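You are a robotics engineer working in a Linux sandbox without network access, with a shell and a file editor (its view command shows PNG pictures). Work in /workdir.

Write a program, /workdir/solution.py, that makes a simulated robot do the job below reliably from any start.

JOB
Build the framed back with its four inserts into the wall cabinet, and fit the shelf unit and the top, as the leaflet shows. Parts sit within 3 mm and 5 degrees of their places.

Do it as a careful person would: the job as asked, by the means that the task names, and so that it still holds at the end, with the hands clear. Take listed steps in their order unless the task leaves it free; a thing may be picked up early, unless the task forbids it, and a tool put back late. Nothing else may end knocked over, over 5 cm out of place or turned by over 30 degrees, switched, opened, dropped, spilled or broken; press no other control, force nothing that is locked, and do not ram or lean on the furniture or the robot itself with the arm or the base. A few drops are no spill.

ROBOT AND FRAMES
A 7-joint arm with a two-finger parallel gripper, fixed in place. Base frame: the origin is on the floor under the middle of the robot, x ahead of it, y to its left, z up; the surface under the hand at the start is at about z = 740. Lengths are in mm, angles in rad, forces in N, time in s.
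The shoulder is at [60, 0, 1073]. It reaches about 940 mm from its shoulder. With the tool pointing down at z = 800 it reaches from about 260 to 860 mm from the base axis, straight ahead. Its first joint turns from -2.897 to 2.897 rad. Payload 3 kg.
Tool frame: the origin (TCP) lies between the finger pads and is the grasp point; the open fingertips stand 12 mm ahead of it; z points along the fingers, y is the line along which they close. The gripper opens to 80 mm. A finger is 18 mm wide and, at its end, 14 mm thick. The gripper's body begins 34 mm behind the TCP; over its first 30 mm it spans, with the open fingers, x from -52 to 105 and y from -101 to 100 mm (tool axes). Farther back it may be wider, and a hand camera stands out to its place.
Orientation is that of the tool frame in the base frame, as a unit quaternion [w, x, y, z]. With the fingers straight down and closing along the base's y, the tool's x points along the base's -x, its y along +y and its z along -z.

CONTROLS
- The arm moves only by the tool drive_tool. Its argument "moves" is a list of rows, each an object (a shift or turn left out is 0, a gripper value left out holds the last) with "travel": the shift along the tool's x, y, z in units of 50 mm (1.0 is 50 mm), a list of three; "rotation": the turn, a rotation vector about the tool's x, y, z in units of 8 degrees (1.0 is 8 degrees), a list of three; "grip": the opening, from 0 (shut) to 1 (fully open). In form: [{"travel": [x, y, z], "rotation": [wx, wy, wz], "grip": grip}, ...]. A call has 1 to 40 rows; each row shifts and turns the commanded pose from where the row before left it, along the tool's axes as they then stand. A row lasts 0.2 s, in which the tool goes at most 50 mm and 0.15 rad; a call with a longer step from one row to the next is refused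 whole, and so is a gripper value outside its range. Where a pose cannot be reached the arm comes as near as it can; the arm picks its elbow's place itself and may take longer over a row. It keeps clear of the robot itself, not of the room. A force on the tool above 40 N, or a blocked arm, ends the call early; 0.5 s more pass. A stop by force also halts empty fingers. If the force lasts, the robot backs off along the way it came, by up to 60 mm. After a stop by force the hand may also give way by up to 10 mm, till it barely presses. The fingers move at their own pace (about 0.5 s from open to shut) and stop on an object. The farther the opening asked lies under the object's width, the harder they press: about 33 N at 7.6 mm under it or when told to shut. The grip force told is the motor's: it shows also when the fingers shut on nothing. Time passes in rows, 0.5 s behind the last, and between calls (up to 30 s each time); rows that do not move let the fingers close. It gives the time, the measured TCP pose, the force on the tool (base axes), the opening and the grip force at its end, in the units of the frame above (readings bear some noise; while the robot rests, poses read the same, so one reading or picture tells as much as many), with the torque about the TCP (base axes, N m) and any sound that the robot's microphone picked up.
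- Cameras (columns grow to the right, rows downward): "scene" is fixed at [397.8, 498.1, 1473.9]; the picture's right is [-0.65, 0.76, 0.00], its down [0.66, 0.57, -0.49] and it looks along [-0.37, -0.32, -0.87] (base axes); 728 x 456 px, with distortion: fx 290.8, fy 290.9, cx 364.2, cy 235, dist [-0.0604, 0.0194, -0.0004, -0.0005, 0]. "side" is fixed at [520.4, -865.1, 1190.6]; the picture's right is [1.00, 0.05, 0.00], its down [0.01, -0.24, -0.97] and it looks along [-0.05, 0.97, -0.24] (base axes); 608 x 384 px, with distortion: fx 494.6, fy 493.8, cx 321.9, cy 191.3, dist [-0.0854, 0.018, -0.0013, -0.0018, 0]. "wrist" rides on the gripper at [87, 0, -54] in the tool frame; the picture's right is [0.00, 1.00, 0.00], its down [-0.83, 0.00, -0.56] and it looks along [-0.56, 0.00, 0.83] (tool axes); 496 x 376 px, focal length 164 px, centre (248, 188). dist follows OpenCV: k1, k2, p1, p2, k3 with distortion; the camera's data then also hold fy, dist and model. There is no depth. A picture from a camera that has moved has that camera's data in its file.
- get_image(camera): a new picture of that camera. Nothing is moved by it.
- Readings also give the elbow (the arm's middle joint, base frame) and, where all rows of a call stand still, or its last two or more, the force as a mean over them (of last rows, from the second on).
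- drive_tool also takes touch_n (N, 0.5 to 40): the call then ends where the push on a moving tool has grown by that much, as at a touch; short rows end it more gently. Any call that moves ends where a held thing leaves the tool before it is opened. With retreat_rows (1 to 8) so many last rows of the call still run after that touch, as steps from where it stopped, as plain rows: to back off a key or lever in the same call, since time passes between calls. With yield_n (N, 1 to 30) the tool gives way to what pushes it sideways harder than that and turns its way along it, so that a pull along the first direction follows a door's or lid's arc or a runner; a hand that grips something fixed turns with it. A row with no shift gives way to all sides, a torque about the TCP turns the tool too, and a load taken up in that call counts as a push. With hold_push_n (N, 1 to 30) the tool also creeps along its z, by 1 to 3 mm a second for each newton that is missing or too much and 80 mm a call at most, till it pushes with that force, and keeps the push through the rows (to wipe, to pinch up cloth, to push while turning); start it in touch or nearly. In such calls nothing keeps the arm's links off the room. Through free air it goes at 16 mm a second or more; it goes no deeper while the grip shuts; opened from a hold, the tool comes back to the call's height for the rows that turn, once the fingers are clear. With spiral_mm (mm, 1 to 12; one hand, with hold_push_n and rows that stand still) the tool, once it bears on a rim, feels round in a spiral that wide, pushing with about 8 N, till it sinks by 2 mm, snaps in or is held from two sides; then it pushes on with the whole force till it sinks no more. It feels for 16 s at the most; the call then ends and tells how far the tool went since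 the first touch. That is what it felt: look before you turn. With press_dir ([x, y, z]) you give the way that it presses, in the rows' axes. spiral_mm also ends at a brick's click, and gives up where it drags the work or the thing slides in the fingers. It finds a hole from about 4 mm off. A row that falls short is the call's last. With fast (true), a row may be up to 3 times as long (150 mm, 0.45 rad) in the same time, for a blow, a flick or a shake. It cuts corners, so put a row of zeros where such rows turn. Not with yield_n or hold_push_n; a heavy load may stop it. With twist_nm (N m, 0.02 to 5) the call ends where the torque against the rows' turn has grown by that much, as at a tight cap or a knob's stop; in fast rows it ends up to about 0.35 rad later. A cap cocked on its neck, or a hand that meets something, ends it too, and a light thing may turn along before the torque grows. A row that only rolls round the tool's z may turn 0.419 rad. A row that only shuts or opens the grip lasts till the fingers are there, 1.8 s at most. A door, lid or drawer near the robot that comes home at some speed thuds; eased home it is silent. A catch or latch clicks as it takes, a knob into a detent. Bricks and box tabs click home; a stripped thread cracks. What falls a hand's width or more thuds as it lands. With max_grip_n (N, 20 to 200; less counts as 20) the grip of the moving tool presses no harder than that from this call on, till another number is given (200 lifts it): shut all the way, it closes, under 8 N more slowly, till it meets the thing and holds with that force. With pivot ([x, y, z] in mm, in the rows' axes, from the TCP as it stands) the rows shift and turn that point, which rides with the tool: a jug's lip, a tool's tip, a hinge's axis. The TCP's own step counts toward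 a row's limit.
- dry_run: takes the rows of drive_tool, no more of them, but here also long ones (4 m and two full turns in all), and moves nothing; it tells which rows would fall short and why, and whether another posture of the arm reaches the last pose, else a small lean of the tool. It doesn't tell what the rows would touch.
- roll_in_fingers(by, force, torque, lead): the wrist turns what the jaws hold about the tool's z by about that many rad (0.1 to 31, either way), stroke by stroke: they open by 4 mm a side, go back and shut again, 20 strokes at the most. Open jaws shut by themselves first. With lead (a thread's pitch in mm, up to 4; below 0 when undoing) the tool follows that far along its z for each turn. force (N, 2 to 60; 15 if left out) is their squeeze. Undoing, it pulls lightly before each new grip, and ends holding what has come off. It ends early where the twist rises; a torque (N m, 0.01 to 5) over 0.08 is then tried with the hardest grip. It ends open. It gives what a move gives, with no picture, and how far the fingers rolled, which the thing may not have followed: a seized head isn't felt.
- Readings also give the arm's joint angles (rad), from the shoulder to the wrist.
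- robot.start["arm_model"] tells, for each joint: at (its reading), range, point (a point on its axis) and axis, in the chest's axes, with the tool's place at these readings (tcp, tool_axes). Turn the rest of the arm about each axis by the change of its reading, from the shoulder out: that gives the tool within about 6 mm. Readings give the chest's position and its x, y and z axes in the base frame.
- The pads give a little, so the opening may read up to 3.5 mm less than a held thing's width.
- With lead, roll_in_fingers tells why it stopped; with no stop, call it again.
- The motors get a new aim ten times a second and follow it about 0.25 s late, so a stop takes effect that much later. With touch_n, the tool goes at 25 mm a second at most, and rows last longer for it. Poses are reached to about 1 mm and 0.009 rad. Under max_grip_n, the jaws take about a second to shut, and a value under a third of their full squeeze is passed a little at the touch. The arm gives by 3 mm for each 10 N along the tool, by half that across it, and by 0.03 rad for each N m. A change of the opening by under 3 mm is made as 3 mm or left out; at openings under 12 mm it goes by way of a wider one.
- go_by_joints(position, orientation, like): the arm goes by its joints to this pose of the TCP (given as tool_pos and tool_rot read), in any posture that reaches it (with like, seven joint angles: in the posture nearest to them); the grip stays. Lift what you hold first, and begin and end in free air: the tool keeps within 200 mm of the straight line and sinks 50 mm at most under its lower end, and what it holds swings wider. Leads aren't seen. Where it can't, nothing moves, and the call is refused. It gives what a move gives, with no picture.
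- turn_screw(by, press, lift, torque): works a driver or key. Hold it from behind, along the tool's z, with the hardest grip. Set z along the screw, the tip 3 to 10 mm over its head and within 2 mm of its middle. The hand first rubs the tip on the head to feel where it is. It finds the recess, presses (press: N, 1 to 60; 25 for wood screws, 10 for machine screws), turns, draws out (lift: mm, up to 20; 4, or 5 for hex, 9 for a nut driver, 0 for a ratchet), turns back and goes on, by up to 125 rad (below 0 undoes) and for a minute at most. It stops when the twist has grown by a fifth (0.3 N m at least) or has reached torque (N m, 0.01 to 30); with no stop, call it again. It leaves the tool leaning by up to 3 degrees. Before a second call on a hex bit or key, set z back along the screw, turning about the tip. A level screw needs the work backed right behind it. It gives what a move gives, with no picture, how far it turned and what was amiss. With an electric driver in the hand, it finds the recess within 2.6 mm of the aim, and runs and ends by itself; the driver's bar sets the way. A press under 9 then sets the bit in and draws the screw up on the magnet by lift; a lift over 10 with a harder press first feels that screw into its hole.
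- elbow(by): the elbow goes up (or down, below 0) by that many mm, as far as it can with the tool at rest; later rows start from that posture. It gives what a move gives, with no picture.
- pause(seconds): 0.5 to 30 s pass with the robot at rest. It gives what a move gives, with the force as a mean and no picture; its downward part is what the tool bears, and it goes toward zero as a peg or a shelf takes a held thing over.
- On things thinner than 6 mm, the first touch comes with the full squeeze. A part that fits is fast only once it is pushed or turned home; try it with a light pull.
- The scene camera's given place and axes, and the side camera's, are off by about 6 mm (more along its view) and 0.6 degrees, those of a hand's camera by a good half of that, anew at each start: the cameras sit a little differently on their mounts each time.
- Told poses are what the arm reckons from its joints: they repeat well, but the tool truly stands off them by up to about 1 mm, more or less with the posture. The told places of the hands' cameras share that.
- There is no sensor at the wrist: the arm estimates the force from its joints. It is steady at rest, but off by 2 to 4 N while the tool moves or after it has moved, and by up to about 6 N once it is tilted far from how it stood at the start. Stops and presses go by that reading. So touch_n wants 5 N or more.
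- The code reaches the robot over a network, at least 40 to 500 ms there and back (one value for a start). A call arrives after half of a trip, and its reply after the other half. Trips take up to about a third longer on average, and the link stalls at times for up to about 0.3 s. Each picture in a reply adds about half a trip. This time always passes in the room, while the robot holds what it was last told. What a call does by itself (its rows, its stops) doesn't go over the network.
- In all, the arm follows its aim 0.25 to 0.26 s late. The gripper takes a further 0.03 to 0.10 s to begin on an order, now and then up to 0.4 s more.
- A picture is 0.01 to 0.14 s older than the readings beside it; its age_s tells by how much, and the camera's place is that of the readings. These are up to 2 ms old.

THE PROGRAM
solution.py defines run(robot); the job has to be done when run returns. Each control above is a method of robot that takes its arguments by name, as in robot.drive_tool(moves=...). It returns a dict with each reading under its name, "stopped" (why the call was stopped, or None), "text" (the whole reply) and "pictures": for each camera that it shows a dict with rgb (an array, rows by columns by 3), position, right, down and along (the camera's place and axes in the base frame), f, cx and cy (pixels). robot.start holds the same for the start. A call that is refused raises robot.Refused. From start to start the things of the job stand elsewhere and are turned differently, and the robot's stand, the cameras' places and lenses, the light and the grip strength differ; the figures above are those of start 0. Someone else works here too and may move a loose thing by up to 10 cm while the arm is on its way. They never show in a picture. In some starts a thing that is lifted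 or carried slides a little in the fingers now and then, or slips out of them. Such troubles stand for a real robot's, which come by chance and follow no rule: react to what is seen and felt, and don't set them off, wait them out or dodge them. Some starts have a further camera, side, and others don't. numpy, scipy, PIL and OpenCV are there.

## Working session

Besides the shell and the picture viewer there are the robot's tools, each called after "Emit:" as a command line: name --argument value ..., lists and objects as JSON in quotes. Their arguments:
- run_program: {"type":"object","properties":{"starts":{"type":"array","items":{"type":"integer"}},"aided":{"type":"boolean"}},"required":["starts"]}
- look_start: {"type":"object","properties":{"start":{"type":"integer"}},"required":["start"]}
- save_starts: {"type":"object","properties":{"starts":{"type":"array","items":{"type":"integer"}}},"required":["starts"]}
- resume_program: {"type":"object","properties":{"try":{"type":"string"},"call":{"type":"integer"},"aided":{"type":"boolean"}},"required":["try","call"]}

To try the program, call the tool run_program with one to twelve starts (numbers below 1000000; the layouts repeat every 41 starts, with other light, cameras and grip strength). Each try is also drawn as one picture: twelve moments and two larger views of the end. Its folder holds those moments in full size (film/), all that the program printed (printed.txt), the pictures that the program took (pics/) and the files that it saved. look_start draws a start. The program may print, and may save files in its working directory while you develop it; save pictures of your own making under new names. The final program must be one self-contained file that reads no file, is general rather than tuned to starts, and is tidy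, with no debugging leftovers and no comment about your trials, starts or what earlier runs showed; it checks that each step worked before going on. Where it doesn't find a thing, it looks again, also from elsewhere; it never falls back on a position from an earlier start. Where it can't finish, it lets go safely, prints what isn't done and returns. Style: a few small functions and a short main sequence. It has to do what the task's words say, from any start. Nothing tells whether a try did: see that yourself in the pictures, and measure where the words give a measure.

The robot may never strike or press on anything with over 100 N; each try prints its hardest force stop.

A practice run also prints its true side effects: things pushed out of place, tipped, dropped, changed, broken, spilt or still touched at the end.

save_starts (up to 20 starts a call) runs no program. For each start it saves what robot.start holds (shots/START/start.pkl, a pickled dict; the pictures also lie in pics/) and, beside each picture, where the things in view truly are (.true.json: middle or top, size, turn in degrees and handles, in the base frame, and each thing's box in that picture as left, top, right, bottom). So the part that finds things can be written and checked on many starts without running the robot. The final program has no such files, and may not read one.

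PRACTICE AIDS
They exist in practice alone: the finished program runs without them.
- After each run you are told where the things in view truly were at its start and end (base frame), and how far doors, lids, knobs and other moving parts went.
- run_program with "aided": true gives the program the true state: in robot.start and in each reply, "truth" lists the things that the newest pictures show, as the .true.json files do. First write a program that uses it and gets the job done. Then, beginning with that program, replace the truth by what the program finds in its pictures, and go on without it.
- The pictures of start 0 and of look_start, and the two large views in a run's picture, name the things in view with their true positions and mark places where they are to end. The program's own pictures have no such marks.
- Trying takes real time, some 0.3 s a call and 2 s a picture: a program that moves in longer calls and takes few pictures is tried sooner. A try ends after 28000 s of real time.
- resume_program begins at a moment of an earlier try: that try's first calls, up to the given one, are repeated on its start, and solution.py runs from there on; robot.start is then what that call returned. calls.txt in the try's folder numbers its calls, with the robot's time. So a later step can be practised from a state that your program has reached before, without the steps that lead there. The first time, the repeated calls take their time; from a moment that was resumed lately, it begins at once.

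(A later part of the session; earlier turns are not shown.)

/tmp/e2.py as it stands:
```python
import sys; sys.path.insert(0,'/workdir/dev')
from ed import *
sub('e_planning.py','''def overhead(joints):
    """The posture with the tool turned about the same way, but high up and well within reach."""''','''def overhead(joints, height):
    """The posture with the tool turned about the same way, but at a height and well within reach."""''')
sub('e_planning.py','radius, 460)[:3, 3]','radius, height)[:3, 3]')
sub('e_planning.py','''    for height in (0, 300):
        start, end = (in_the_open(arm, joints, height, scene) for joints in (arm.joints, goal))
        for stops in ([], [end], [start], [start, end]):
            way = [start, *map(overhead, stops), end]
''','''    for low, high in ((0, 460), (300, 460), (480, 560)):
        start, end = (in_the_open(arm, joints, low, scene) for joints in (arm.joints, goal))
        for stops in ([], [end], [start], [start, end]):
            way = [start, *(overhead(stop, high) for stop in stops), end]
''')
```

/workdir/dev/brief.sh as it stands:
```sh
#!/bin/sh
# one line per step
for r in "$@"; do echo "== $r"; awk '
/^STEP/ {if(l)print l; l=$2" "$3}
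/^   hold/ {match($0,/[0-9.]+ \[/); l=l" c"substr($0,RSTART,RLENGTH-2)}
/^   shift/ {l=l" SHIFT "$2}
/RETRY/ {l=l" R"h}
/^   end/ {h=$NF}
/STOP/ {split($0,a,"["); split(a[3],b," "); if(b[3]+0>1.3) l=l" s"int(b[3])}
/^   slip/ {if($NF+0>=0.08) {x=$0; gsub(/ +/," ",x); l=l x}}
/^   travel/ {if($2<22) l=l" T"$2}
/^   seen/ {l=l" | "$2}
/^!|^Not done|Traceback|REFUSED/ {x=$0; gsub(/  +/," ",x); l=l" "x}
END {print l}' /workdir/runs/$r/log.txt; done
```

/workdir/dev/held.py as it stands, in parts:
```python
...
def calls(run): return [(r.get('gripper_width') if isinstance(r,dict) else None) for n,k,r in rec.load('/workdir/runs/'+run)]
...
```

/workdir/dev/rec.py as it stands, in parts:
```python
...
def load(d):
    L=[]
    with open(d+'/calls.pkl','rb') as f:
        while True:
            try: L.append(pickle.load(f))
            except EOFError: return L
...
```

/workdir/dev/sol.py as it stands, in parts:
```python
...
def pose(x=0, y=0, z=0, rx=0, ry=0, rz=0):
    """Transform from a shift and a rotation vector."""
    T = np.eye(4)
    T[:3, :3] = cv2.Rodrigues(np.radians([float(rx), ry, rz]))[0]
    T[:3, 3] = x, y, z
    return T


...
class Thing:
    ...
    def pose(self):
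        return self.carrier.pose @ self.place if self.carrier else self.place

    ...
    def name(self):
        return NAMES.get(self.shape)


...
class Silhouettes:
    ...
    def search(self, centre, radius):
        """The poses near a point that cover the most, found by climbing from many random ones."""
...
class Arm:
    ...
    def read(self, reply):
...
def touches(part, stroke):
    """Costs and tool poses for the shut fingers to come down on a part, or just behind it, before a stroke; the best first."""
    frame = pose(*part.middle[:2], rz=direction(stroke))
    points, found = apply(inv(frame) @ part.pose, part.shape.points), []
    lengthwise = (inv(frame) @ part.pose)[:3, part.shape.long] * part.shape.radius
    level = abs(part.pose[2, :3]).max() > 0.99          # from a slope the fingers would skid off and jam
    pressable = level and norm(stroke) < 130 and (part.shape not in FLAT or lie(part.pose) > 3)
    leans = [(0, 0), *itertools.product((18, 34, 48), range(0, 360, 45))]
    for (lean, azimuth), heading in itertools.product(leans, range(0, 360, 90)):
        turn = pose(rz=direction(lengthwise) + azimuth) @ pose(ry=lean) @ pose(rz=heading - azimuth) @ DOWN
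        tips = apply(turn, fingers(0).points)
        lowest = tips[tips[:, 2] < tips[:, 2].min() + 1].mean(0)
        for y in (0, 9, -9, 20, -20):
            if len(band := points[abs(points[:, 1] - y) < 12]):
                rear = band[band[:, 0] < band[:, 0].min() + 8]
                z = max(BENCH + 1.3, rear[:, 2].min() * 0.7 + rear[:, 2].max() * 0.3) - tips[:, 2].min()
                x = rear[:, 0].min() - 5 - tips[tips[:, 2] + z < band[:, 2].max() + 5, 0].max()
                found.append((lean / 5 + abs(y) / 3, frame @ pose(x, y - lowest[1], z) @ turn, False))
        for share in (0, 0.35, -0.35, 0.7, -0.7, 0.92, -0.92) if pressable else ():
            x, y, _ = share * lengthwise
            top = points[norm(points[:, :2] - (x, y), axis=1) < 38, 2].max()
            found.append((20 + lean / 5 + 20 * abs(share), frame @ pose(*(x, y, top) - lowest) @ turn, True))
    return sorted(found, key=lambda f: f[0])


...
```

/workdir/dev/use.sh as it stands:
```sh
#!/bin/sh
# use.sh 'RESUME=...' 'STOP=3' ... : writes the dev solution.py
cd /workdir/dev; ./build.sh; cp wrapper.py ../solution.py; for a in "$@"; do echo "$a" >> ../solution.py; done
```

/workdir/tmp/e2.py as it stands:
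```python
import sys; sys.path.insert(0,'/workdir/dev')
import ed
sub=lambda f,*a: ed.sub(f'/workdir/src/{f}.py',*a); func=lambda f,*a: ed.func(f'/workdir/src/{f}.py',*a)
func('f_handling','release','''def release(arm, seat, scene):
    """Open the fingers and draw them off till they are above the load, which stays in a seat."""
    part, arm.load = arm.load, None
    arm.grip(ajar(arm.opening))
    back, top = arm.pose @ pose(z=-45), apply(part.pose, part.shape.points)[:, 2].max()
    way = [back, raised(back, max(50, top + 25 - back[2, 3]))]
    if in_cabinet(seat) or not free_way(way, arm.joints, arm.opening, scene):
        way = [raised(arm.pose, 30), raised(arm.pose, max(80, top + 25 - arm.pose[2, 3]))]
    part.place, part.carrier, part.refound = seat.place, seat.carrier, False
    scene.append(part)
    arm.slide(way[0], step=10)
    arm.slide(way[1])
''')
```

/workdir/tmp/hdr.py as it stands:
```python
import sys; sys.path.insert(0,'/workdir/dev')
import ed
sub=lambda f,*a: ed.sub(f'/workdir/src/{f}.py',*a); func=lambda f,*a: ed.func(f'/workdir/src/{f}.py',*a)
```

```bash
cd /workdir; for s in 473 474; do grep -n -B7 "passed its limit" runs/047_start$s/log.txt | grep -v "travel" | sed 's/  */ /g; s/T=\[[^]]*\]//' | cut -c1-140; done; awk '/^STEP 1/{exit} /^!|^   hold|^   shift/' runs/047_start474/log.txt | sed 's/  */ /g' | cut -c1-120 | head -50
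```

```text
95- slid 0 39.1 39.1
96- watch [('carcass', 0.98), ('top', 0.73), ('bottom rail', 0.97)]
97- far fit 0.97 [ 0.78 0.57 0.24 -0.07 -0.09 -0.01]
98- #79 drive t=139.8 p=[391.6, 37.0, 804.1] F=[0.6, -0.8, -0.2]  w=17.0 
99- #81 picture
100- near fit 0.95 [ 0.1 -0.01 0.01 -0.07 -0.01 -0.02]
101- #82 drive t=143.5 p=[391.4, 37.6, 764.1] F=[1.1, -0.4, 0.0]  w=17.0 
102: #83 drive t=144.3 p=[390.9, 37.6, 764.4] F=[0.8, -0.7, -0.1]  w=13.9 stopped in row 1: the force on the tool passed its limit at 
52- slid 0 36.3 36.3
53- watch [('carcass', 0.73), ('top', 0.97), ('bottom rail', 0.94)]
54- far fit 0.96 [-0.02 -0.06 -0.4 0.06 0.02 0.03]
55- #41 drive t=85.0 p=[653.7, 552.1, 804.4] F=[0.8, 2.3, 1.8]  w=20.6 
56- #43 picture
57- near fit 0.97 [ 0.08 -0.13 0.05 -0.07 0.01 0.01]
58- #44 drive t=89.2 p=[653.7, 553.0, 765.0] F=[1.1, 0.5, 3.0]  w=20.6 
59: #45 drive t=90.2 p=[653.8, 553.0, 765.5] F=[0.7, 1.1, 2.0]  w=11.8 stopped in row 1: the force on the tool passed its limit at 
 shift bottom rail 7.2 [ -0. 0. -25. 0. 0. 0.] [ 0. 0. 0. -9. 0. 0.] [ 0.01 -35.01 0.26 -0.03 -0.05 0. ] 0.5
 hold bottom rail 5.3 [ -0. 0. -25. 0. 0. 0.] [0. 0. 0. 0. 0. 0.]
! practice drop lay
! dropped bottom rail at [629.58 528. 924.32] home [629.43 527.76 754.42]
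 hold bottom rail 5.2 [ -0. 0. -25. -0. -0. -180.] [0. 0. 0. 0. 0. 0.]
! dropped bottom rail at [630.11 527.18 844.16] home [629.79 527.87 754.86]
! found again bottom rail [27.69 69.99 6.16 89.73 -0.94 -1.01] [-0. 1. 0.]
! measured bottom rail [ 27.07 39.98 5.59 -89.34 1.04 -0.94] [-0. -1. 0.02]
! rake bottom rail [656.38 605.15 759.06] [ 0.39 0.4 -0.83] [ 0.31 -36. 0. ] False
! found again bottom rail [ 31.02 0.49 60.86 179.04 -0.08 0.09] [-0. 1. 0.]
! measured bottom rail [ 31. 0.74 30.87 0.02 -0.03 179.92] [-0. 1. 0.02]
! rake bottom rail [642.96 613.9 760.03] [ 0.22 0.22 -0.95] [ 9.64 -34.69 0. ] False
! found again bottom rail [ -32.49 -0.55 60.71 0.3 -179.79 -3.34] [-0. 1. 0.02]
! measured bottom rail [-32.41 -0.64 30.76 0.08 0.03 0.05] [0. 1. 0.02]
! rake bottom rail [722.3 530.09 758.14] [ 0.22 0.22 -0.95] [-34.86 8.97 0. ] False
! found again bottom rail [ -30.02 -0.82 60.79 -177.9 0.05 -0.22] [ 0. -1. 0.02]
! measured bottom rail [ -30. -1.34 60.93 -178.44 0.07 -0.15] [ 0. -1. 0.01]
! rake bottom rail [629.23 626.8 759.48] [ 0.22 0.22 -0.95] [ 9.63 -34.69 0. ] False
! found again bottom rail [-33.75 -0.52 -31.51 -0.58 -0.16 -0.01] [ 0. -1. 0.]
! measured bottom rail [-33.76 0.91 -1.55 -0.01 179.86 -2.93] [-0. -1. 0.02]
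! rake bottom rail [629.94 610.28 759.11] [-0. 0.31 -0.95] [ 9.66 -34.68 0. ] False
 shift bottom rail 6.9 [124. -8.4 -15. 0. 127.28 127.28] [0. 0. 0. 0. 0. 0.] [ 12.99 2.8 117.46 -1.22 -60. 0.69] 0.5
 hold bottom rail 7.4 [ 81. -11.34 -15. 39.46 -102.8 -102.8 ] [0. 0. 0. 0. 0. 0.]
! stood up bottom rail 2
 shift bottom rail -0.6 [ 128. 0. -15. 39.46 -102.8 -102.8 ] [0. 0. 0. 0. 0. 0.] [ 0. -22.01 7.5 60. 0. -0. ] 0.5
 hold bottom rail 11.4 [128. 0. -22. -64.51 -0. 168.04] [0. 0. 0. 9. 0. 0.]
! withdraw
! put back
! stood up bottom rail 2
 hold bottom rail 1.9 [128. 0. -22. -64.51 -0. 168.04] [0. 0. 0. 0. 0. 0.]
! found again bottom rail [168.38 33.98 8.61 63.64 63.43 -73.13] [ 0. -1. 0.]
! measured bottom rail [168.49 33.91 8.75 64.16 62.95 -74.11] [ 0.01 -1. 0.02]
! rake bottom rail [747.66 507.5 758.43] [ 0.49 0.27 -0.83] [-30.72 18.78 0. ] False
! found again bottom rail [ 6.02 -1.34 -30.57 -1.02 0.23 0.31] [-0. -1. 0.]
! measured bottom rail [ 6.32 -0.38 -0.56 178.92 0.49 -0.39] [-0. 1. 0.]
! rake bottom rail [750.37 494.58 759.06] [ 0.49 0.27 -0.83] [-30.64 18.89 0. ] False
! rake bottom rail [767.08 465.92 760.51] [ 0.27 0.14 -0.95] [-24.4 26.47 0. ] False
! rake bottom rail [782.49 435.94 760.74] [ 0.27 0.14 -0.95] [-24.41 26.46 0. ] False
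! rake bottom rail [762.75 456.83 759.81] [ 0.5 0.26 -0.83] [-24.39 26.48 0. ] False
! rake bottom rail [778.8 420.14 759.62] [ 0.3 -0.09 -0.95] [-24.41 26.46 0. ] False
 shift bottom rail 4.3 [ 101. 10.75 -15. -20.53 -116.4 116.4 ] [0. 0. 0. 0. 0. 0.] [ 76.34 -1.2 36.39 0.63 -25. -0.09] 0
 hold bottom rail 6.3 [ 101. 11.34 -15. -39.46 -102.8 102.8 ] [0. 0. 0. 0. 0. 0.]
! withdraw
! put back
! stood up bottom rail 4
 hold bottom rail 2.6 [ 81. 11.34 -15. -39.46 -102.8 102.8 ] [0. 0. 0. 0. 0. 0.]
! withdraw
! put back
! dropped bottom rail at [671.37 625.5 989.89] home [675.72 627.71 746.15]
! found again bottom rail [-177.69 1.12 110.91 -162.41 1.23 74.82] [-0.01 -1. 0.03]
```

```bash
cd /workdir && head -3 runs/044_start441/calls.txt; grep -h -o "limit at [0-9]* N" runs/04[1-7]_*/calls.txt | sort | uniq -c | head; cd dev; python3 - <<'E'
import pickle,glob,re
for d in sorted(glob.glob('/workdir/runs/04[1-7]_*')+glob.glob('/workdir/runs/03[5-7]_*')):
    try: log=open(d+'/log.txt').read()
    except FileNotFoundError: continue
    if 'passed its limit' not in log: continue
    f=open(d+'/calls.pkl','rb'); n=0; out=[]
    while True:
        try: name,kw,r=pickle.load(f)
        except Exception: break
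        if not isinstance(r,str) and (m:=re.search(r'limit at (\d+) N',r.get('stopped') or '')): out.append((n,name[:5],int(m[1]),len(kw.get('moves',[])),[k for k in kw if k in('touch_n','hold_push_n')]))
        n+=1
    print(d[14:],out)
E
```

```text
1 1.0 s drive_tool
2 3.0 s go_by_joints
3 4.1 s pause
036_start326 [(454, 'drive', 40, 1, [])]
037_start337 [(678, 'go_by', 44, 0, [])]
042_start415 [(504, 'drive', 40, 1, [])]
042_start424 [(92, 'drive', 40, 1, [])]
045_start459 [(65, 'drive', 40, 1, [])]
046_start468 [(611, 'drive', 121, 23, ['hold_push_n']), (645, 'drive', 40, 23, ['hold_push_n']), (646, 'drive', 40, 5, [])]
047_start473 [(83, 'drive', 40, 1, [])]
047_start474 [(45, 'drive', 40, 1, [])]
```

```bash
cd /workdir && (cat tmp/hdr.py; cat <<'E'
sub('e_planning','''    level = abs(part.pose[2, :3]).max() > 0.99          # from a slope the fingers would skid off and jam
    pressable = level and norm(stroke) < 130 and (part.shape not in FLAT or lie(part.pose) > 3)
''','''    firm = part.shape not in FLAT and abs(part.pose[2, :3]).max() > 0.99        # the fingers would skid off a slope and jam
    pressable = firm and norm(stroke) < 130
''')
E
) > tmp/e2.py; python3 tmp/e2.py; cp -r src bak/src_run048; dev/use.sh; tail -2 solution.py
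```

```text
    finally: sol.install,sol.survey,sol.fetch,sol.choose_part,sol.build=install,survey,fetch,choose,build
def run(robot): rec.wrap(main,robot)
```

Emit:
run_program --starts '[484,485,486,487,488,489,490,492,493,494,495,496]'

```text
start 484: the program ran to its end; ended at 2418 s after 1385 calls; force stops 0; side effects: none; picture: runs/048_start484/film.png
truly, at the start (base frame, mm): 
truly, at the end (base frame, mm): wall cabinet carcass middle [410.0, 346.0, 847.0], turned 109.0 degrees; long rail middle [453.0, 362.0, 762.0], turned 109.0 degrees; long rail middle [287.0, 600.0, 755.0], turned 46.0 degrees; tenoned rail middle [453.0, 362.0, 849.0], turned -71.0 degrees; long stile middle [497.0, 237.0, 849.0], turned -71.0 degrees; short muntin middle [453.0, 361.0, 892.0], turned -71.0 degrees; long stile middle [410.0, 487.0, 849.0], turned 108.0 degrees; short muntin middle [453.0, 362.0, 806.0], turned 109.0 degrees; cherry insert middle [432.0, 424.0, 805.0], turned -71.0 degrees; cherry insert middle [475.0, 300.0, 805.0], turned 109.0 degrees; cherry insert middle [432.0, 423.0, 891.0], turned -71.0 degrees; cherry insert middle [475.0, 300.0, 891.0], turned 109.0 degrees; shelf unit middle [382.0, 408.0, 798.0], turned 109.0 degrees; cabinet top board middle [580.0, 489.0, 759.0], turned -43.0 degrees
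.47 540.05 996.51] home [267.87 593.12 755.95]
! found again top rail [ -8.   -60.12  21.65 -89.21  13.12 -13.3 ] [-0. -1. -0.]
! measured top rail [ -8.04 -59.87  22.8   17.79 120.79 115.72] [-0.    1.   -0.04]
! stood up top rail 2
! stood up top rail 0
! withdraw
! put back
! stood up top rail 0
! withdraw
! put back
! dropped top rail at [287.45 601.   903.04] home [287.37 600.32 755.99]
! withdraw
! put back
! stood up top rail 0
! withdraw
! put back
! stood up top rail 0
Not done, as the top rail does not go in. Still to fit: top rail, top.
! end
real 3272 s, waiting 2851 s, 1385 calls

start 485: the program ran to its end; ended at 1064 s after 660 calls; force stops 0; side effects: none; picture: runs/048_start485/film.png
truly, at the start (base frame, mm): 
truly, at the end (base frame, mm): wall cabinet carcass middle [473.0, 322.0, 847.0], turned 141.0 degrees; long rail middle [502.0, 358.0, 762.0], turned -39.0 degrees; long rail middle [502.0, 358.0, 936.0], turned 141.0 degrees; tenoned rail middle [502.0, 358.0, 849.0], turned -39.0 degrees; long stile middle [605.0, 276.0, 849.0], turned -39.0 degrees; short muntin middle [502.0, 358.0, 892.0], turned 141.0 degrees; long stile middle [399.0, 441.0, 849.0], turned 142.0 degrees; short muntin middle [502.0, 358.0, 806.0], turned 141.0 degrees; cherry insert middle [552.0, 317.0, 805.0], turned 141.0 degrees; cherry insert middle [451.0, 399.0, 805.0], turned -39.0 degrees; cherry insert middle [553.0, 317.0, 891.0], turned 141.0 degrees; cherry insert middle [451.0, 399.0, 891.0], turned -39.0 degrees; shelf unit middle [417.0, 359.0, 798.0], turned 142.0 degrees; cabinet top board middle [473.0, 322.0, 964.0], turned 141.0 degrees
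! end
real 1458 s, waiting 1084 s, 660 calls

start 486: the program ran to its end; ended at 1087 s after 709 calls; force stops 0; side effects: none; picture: runs/048_start486/film.png
truly, at the start (base frame, mm): wall cabinet carcass middle [541.0, 327.0, 847.0], turned -39.0 degrees; long rail middle [445.0, 531.0, 755.0], turned 43.0 degrees; long rail middle [370.0, 585.0, 755.0], turned 51.0 degrees; tenoned rail middle [445.0, 597.0, 754.0], turned 45.0 degrees; long stile middle [331.0, 617.0, 828.0], turned 135.0 degrees; short muntin middle [255.0, 540.0, 785.0], turned -45.0 degrees; long stile middle [369.0, 655.0, 828.0], turned -45.0 degrees; short muntin middle [293.0, 578.0, 785.0], turned -45.0 degrees; cherry insert middle [800.0, 204.0, 777.0], turned -45.0 degrees; cherry insert middle [765.0, 168.0, 777.0], turned -45.0 degrees; cherry insert middle [730.0, 133.0, 777.0], turned -45.0 degrees; cherry insert middle [694.0, 98.0, 777.0], turned -45.0 degrees; shelf unit middle [913.0, 233.0, 788.0], turned -80.0 degrees; cabinet top board middle [779.0, 529.0, 759.0], turned 174.0 degrees
truly, at the end (base frame, mm): wall cabinet carcass middle [542.0, 326.0, 847.0], turned -39.0 degrees; long rail middle [514.0, 291.0, 762.0], turned 141.0 degrees; long rail middle [513.0, 291.0, 936.0], turned 141.0 degrees; tenoned rail middle [514.0, 291.0, 849.0], turned 141.0 degrees; long stile middle [617.0, 209.0, 849.0], turned -41.0 degrees; short muntin middle [513.0, 291.0, 892.0], turned -39.0 degrees; long stile middle [410.0, 374.0, 849.0], turned 142.0 degrees; short muntin middle [514.0, 291.0, 806.0], turned -38.0 degrees; cherry insert middle [565.0, 250.0, 805.0], turned -39.0 degrees; cherry insert middle [462.0, 332.0, 805.0],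 turned -39.0 degrees; cherry insert middle [462.0, 332.0, 891.0], turned -39.0 degrees; cherry insert middle [564.0, 251.0, 891.0], turned 141.0 degrees; shelf unit middle [598.0, 290.0, 798.0], turned -39.0 degrees; cabinet top board middle [542.0, 327.0, 964.0], turned -39.0 degrees
! end
real 1562 s, waiting 1156 s, 709 calls

start 487: the program ran to its end; ended at 1043 s after 682 calls; force stops 0; side effects: none; picture: runs/048_start487/film.png
truly, at the start (base frame, mm): 
truly, at the end (base frame, mm): wall cabinet carcass middle [446.0, 433.0, 847.0], turned -42.0 degrees; long rail middle [415.0, 399.0, 762.0], turned 138.0 degrees; long rail middle [415.0, 399.0, 936.0], turned 138.0 degrees; tenoned rail middle [415.0, 399.0, 849.0], turned 138.0 degrees; long stile middle [317.0, 487.0, 849.0], turned 140.0 degrees; short muntin middle [415.0, 399.0, 892.0], turned -42.0 degrees; long stile middle [513.0, 310.0, 849.0], turned -44.0 degrees; short muntin middle [415.0, 399.0, 806.0], turned -42.0 degrees; cherry insert middle [367.0, 443.0, 805.0], turned -42.0 degrees; cherry insert middle [464.0, 355.0, 805.0], turned 138.0 degrees; cherry insert middle [367.0, 443.0, 891.0], turned -42.0 degrees; cherry insert middle [463.0, 355.0, 891.0], turned -42.0 degrees; shelf unit middle [500.0, 392.0, 798.0], turned -42.0 degrees; cabinet top board middle [445.0, 433.0, 964.0], turned -42.0 degrees; split insert middle [813.0, 428.0, 742.0], turned -45.0 degrees
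! end
real 1411 s, waiting 1033 s, 682 calls

start 488: the program ran to its end; ended at 530 s after 281 calls; force stops 0; side effects: none; picture: runs/048_start488/film.png
truly, at the start (base frame, mm): wall cabinet carcass middle [378.0, 381.0, 847.0], turned -103.0 degrees; long rail middle [453.0, 777.0, 755.0], turned -164.0 degrees; long rail middle [462.0, 633.0, 755.0], turned -2.0 degrees; tenoned rail middle [424.0, 581.0, 754.0], turned 3.0 degrees; long stile middle [420.0, 702.0, 828.0], turned 90.0 degrees; short muntin middle [312.0, 702.0, 785.0], turned -90.0 degrees; long stile middle [474.0, 702.0, 828.0], turned -90.0 degrees; short muntin middle [366.0, 702.0, 785.0], turned -90.0 degrees; cherry insert middle [460.0, 78.0, 777.0], turned -90.0 degrees; cherry insert middle [410.0, 78.0, 777.0], turned -90.0 degrees; cherry insert middle [360.0, 78.0, 777.0], turned -90.0 degrees; cherry insert middle [310.0, 78.0, 777.0], turned -90.0 degrees; shelf unit middle [564.0, 62.0, 788.0], turned -86.0 degrees; cabinet top board middle [597.0, 338.0, 759.0], turned -92.0 degrees; scrap tray middle [383.0, -65.0, 751.0], turned -90.0 degrees
truly, at the end (base frame, mm): wall cabinet carcass middle [384.0, 461.0, 847.0], turned -117.0 degrees; long rail middle [342.0, 481.0, 762.0], turned 64.0 degrees; long rail middle [463.0, 642.0, 755.0], turned -6.0 degrees; tenoned rail middle [432.0, 633.0, 754.0], turned -6.0 degrees; long stile middle [394.0, 589.0, 860.0], turned 65.0 degrees; short muntin middle [312.0, 702.0, 785.0], turned -90.0 degrees; long stile middle [474.0, 702.0, 828.0], turned -90.0 degrees; short muntin middle [366.0, 702.0, 785.0], turned -90.0 degrees; cherry insert middle [460.0, 78.0, 777.0], turned -90.0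 degrees; cherry insert middle [410.0, 78.0, 777.0], turned -90.0 degrees; cherry insert middle [360.0, 78.0, 777.0], turned -90.0 degrees; cherry insert middle [310.0, 78.0, 777.0], turned -90.0 degrees; shelf unit middle [564.0, 62.0, 788.0], turned -86.0 degrees; cabinet top board middle [597.0, 338.0, 759.0], turned -92.0 degrees
! rake bottom rail [323.1  741.78 782.08] [-0.  0. -1.] [-115.55  -32.37   -0.  ] True
! withdraw
! put back
Not done, as there is no place to put the stile down. Still to fit: stile, stile, muntin, insert, insert, middle rail, shelf unit, muntin, insert, insert, top rail, top.
! end
real 822 s, waiting 459 s, 281 calls

start 489: the program ran to its end; ended at 1113 s after 698 calls; force stops 0; side effects: none; picture: runs/048_start489/film.png
truly, at the start (base frame, mm): 
truly, at the end (base frame, mm): wall cabinet carcass middle [435.0, 295.0, 847.0], turned -44.0 degrees; long rail middle [404.0, 262.0, 762.0], turned -44.0 degrees; long rail middle [403.0, 262.0, 936.0], turned -44.0 degrees; tenoned rail middle [404.0, 262.0, 849.0], turned -44.0 degrees; long stile middle [498.0, 170.0, 849.0], turned -45.0 degrees; short muntin middle [404.0, 262.0, 892.0], turned -44.0 degrees; long stile middle [309.0, 354.0, 849.0], turned 138.0 degrees; short muntin middle [404.0, 262.0, 806.0], turned -44.0 degrees; cherry insert middle [357.0, 308.0, 805.0], turned -44.0 degrees; cherry insert middle [451.0, 217.0, 805.0], turned 136.0 degrees; cherry insert middle [357.0, 308.0, 891.0], turned -44.0 degrees; cherry insert middle [450.0, 217.0, 891.0], turned 136.0 degrees; shelf unit middle [488.0, 253.0, 798.0], turned -44.0 degrees; cabinet top board middle [435.0, 295.0, 964.0], turned -44.0 degrees; split insert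 middle [813.0, 287.0, 742.0], turned -45.0 degrees
! end
real 1449 s, waiting 1111 s, 698 calls

start 490: the program ran to its end; ended at 1427 s after 929 calls; force stops 1, the hardest at 43 N; side effects: none; picture: runs/048_start490/film.png
truly, at the start (base frame, mm): wall cabinet carcass middle [465.0, 335.0, 847.0], turned -43.0 degrees; long rail middle [356.0, 497.0, 755.0], turned 45.0 degrees; long rail middle [298.0, 544.0, 755.0], turned 46.0 degrees; tenoned rail middle [324.0, 529.0, 754.0], turned 45.0 degrees; long stile middle [225.0, 581.0, 828.0], turned 135.0 degrees; short muntin middle [148.0, 505.0, 785.0], turned -45.0 degrees; long stile middle [263.0, 619.0, 828.0], turned -45.0 degrees; short muntin middle [187.0, 543.0, 785.0], turned -45.0 degrees; cherry insert middle [694.0, 168.0, 777.0], turned -45.0 degrees; cherry insert middle [659.0, 133.0, 777.0], turned -45.0 degrees; cherry insert middle [624.0, 98.0, 777.0], turned -45.0 degrees; cherry insert middle [588.0, 62.0, 777.0], turned -45.0 degrees; shelf unit middle [775.0, 216.0, 788.0], turned -24.0 degrees; cabinet top board middle [662.0, 499.0, 759.0], turned -125.0 degrees
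truly, at the end (base frame, mm): wall cabinet carcass middle [460.0, 345.0, 847.0], turned -41.0 degrees; long rail middle [429.0, 310.0, 762.0], turned 139.0 degrees; long rail middle [429.0, 310.0, 936.0], turned 139.0 degrees; tenoned rail middle [429.0, 309.0, 849.0], turned 139.0 degrees; long stile middle [528.0, 222.0, 849.0], turned -41.0 degrees; short muntin middle [429.0, 310.0, 892.0], turned -41.0 degrees; long stile middle [330.0, 397.0, 849.0], turned 140.0 degrees; short muntin middle [429.0, 309.0, 806.0], turned -41.0 degrees; cherry insert middle [381.0, 353.0, 805.0], turned -41.0 degrees; cherry insert middle [479.0, 266.0, 805.0], turned 139.0 degrees; cherry insert middle [381.0, 353.0, 891.0], turned -41.0 degrees; cherry insert middle [478.0, 267.0, 891.0], turned -42.0 degrees; shelf unit middle [514.0, 305.0, 798.0], turned -41.0 degrees; cabinet top board middle [730.0, 533.0, 862.0], turned -117.0 degrees; split insert middle [849.0, 322.0, 742.0], turned -45.0 degrees; cabinet leaflet middle [442.0, 797.0, 873.0], turned -41.0 degrees
! found again top [-0.05 14.76 -0.33 -0.2   0.07  0.08] [-0.  0.  1.]
! withdraw
! put back
! withdraw
Not done, as the hand meets something on its way down. Still to fit: top.
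! end
real 2000 s, waiting 1607 s, 929 calls

start 492: the program ran to its end; ended at 1286 s after 678 calls; force stops 0; side effects: none; picture: runs/048_start492/film.png
truly, at the start (base frame, mm): 
truly, at the end (base frame, mm): wall cabinet carcass middle [414.0, 241.0, 847.0], turned -45.0 degrees; long rail middle [382.0, 208.0, 762.0], turned 135.0 degrees; long rail middle [381.0, 208.0, 936.0], turned 135.0 degrees; tenoned rail middle [382.0, 208.0, 849.0], turned 135.0 degrees; long stile middle [288.0, 302.0, 849.0], turned 137.0 degrees; short muntin middle [382.0, 208.0, 892.0], turned -44.0 degrees; long stile middle [475.0, 115.0, 849.0], turned -46.0 degrees; short muntin middle [381.0, 208.0, 806.0], turned -45.0 degrees; cherry insert middle [336.0, 255.0, 805.0], turned -45.0 degrees; cherry insert middle [428.0, 162.0, 805.0], turned 135.0 degrees; cherry insert middle [336.0, 254.0, 891.0], turned -45.0 degrees; cherry insert middle [428.0, 162.0, 891.0], turned 135.0 degrees; shelf unit middle [465.0, 198.0, 798.0], turned -45.0 degrees; cabinet top board middle [413.0, 241.0, 964.0], turned -45.0 degrees
! end
real 1635 s, waiting 1280 s, 678 calls

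start 493: the program ran to its end; ended at 1096 s after 740 calls; force stops 0; side effects: none; picture: runs/048_start493/film.png
truly, at the start (base frame, mm): wall cabinet carcass middle [329.0, 315.0, 847.0], turned -38.0 degrees; long rail middle [286.0, 548.0, 755.0], turned 48.0 degrees; long rail middle [172.0, 603.0, 755.0], turned 48.0 degrees; tenoned rail middle [219.0, 574.0, 754.0], turned 45.0 degrees; long stile middle [119.0, 617.0, 828.0], turned 135.0 degrees; short muntin middle [42.0, 540.0, 785.0], turned -45.0 degrees; long stile middle [157.0, 655.0, 828.0], turned -45.0 degrees; short muntin middle [81.0, 578.0, 785.0], turned -45.0 degrees; cherry insert middle [588.0, 204.0, 777.0], turned -45.0 degrees; cherry insert middle [553.0, 168.0, 777.0], turned -45.0 degrees; cherry insert middle [518.0, 133.0, 777.0], turned -45.0 degrees; cherry insert middle [482.0, 98.0, 777.0], turned -45.0 degrees; shelf unit middle [733.0, 236.0, 788.0], turned 13.0 degrees; cabinet top board middle [554.0, 486.0, 759.0], turned 83.0 degrees; scrap tray middle [635.0, 48.0, 751.0], turned -45.0 degrees
truly, at the end (base frame, mm): wall cabinet carcass middle [330.0, 314.0, 847.0], turned -38.0 degrees; long rail middle [302.0, 279.0, 762.0], turned 142.0 degrees; long rail middle [302.0, 278.0, 936.0], turned -38.0 degrees; tenoned rail middle [302.0, 278.0, 849.0], turned -38.0 degrees; long stile middle [197.0, 359.0, 849.0], turned 143.0 degrees; short muntin middle [302.0, 278.0, 892.0], turned -38.0 degrees; long stile middle [406.0, 198.0, 849.0], turned -39.0 degrees; short muntin middle [301.0, 279.0, 806.0], turned -38.0 degrees; cherry insert middle [250.0, 319.0, 805.0], turned 142.0 degrees; cherry insert middle [354.0, 239.0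, 805.0], turned 142.0 degrees; cherry insert middle [251.0, 318.0, 891.0], turned -38.0 degrees; cherry insert middle [353.0, 239.0, 891.0], turned 142.0 degrees; shelf unit middle [387.0, 278.0, 798.0], turned -38.0 degrees; cabinet top board middle [330.0, 314.0, 964.0], turned -38.0 degrees
! dropped top rail at [172.5  601.82 784.15] home [171.27 602.66 754.18]
! dropped top at [521.98 500.18 914.92] home [553.6  485.95 758.14]
! found again top [  9.32  29.08   0.41   0.18   0.09 -24.33] [-0.  0.  1.]
! end
real 1514 s, waiting 1127 s, 740 calls

start 494: the program ran to its end; ended at 1224 s after 761 calls; force stops 0; side effects: none; picture: runs/048_start494/film.png
truly, at the start (base frame, mm): 
truly, at the end (base frame, mm): wall cabinet carcass middle [536.0, 397.0, 847.0], turned -48.0 degrees; long rail middle [501.0, 366.0, 762.0], turned -48.0 degrees; long rail middle [501.0, 366.0, 936.0], turned -48.0 degrees; tenoned rail middle [502.0, 367.0, 849.0], turned -48.0 degrees; long stile middle [413.0, 464.0, 849.0], turned 134.0 degrees; short muntin middle [502.0, 367.0, 892.0], turned -48.0 degrees; long stile middle [590.0, 268.0, 849.0], turned -50.0 degrees; short muntin middle [502.0, 366.0, 806.0], turned -48.0 degrees; cherry insert middle [458.0, 415.0, 805.0], turned -48.0 degrees; cherry insert middle [546.0, 318.0, 805.0], turned 132.0 degrees; cherry insert middle [458.0, 415.0, 891.0], turned -48.0 degrees; cherry insert middle [545.0, 319.0, 891.0], turned 132.0 degrees; shelf unit middle [585.0, 352.0, 798.0], turned -48.0 degrees; cabinet top board middle [535.0, 398.0, 964.0], turned -48.0 degrees
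! dropped middle rail at [396.68 567.29 918.8 ] home [395.55 566.01 754.73]
! dropped insert at [694.73 168.62 931.61] home [694.59 168.67 777.11]
! found again insert [ -10.42   -0.38    6.83  -10.6    11.03 -179.3 ] [ 0.12 -0.12  0.99]
! measured insert [-10.46   0.16   6.59   7.56   6.78   0.04] [-0.12  0.13  0.98]
! end
real 1559 s, waiting 1147 s, 761 calls

start 495: the program ran to its end; ended at 1067 s after 683 calls; force stops 0; side effects: none; picture: runs/048_start495/film.png
truly, at the start (base frame, mm): 
truly, at the end (base frame, mm): wall cabinet carcass middle [459.0, 242.0, 847.0], turned -50.0 degrees; long rail middle [424.0, 212.0, 762.0], turned 130.0 degrees; long rail middle [424.0, 212.0, 936.0], turned -50.0 degrees; tenoned rail middle [424.0, 212.0, 849.0], turned 130.0 degrees; long stile middle [509.0, 111.0, 849.0], turned -52.0 degrees; short muntin middle [423.0, 212.0, 892.0], turned -50.0 degrees; long stile middle [338.0, 313.0, 849.0], turned 133.0 degrees; short muntin middle [424.0, 212.0, 806.0], turned -50.0 degrees; cherry insert middle [466.0, 162.0, 805.0], turned -50.0 degrees; cherry insert middle [382.0, 262.0, 805.0], turned -50.0 degrees; cherry insert middle [382.0, 262.0, 891.0], turned -50.0 degrees; cherry insert middle [466.0, 163.0, 891.0], turned 130.0 degrees; shelf unit middle [506.0, 194.0, 798.0], turned -50.0 degrees; cabinet top board middle [458.0, 242.0, 964.0], turned -50.0 degrees; split insert middle [849.0, 252.0, 742.0], turned -45.0 degrees
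! end
real 1448 s, waiting 1079 s, 683 calls

start 496: the program ran to its end; ended at 1191 s after 770 calls; force stops 0; side effects: none; picture: runs/048_start496/film.png
truly, at the start (base frame, mm): 
truly, at the end (base frame, mm): wall cabinet carcass middle [387.0, 486.0, 847.0], turned -44.0 degrees; long rail middle [355.0, 453.0, 762.0], turned -44.0 degrees; long rail middle [354.0, 453.0, 936.0], turned 136.0 degrees; tenoned rail middle [355.0, 453.0, 849.0], turned 136.0 degrees; long stile middle [450.0, 361.0, 849.0], turned -46.0 degrees; short muntin middle [355.0, 453.0, 892.0], turned -44.0 degrees; long stile middle [260.0, 545.0, 849.0], turned 138.0 degrees; short muntin middle [355.0, 453.0, 806.0], turned -44.0 degrees; cherry insert middle [308.0, 499.0, 805.0], turned 136.0 degrees; cherry insert middle [402.0, 407.0, 805.0], turned 136.0 degrees; cherry insert middle [308.0, 499.0, 891.0], turned 136.0 degrees; cherry insert middle [401.0, 408.0, 891.0], turned -44.0 degrees; shelf unit middle [439.0, 444.0, 798.0], turned -44.0 degrees; cabinet top board middle [386.0, 486.0, 964.0], turned -44.0 degrees
! end
real 1596 s, waiting 1197 s, 770 calls
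```

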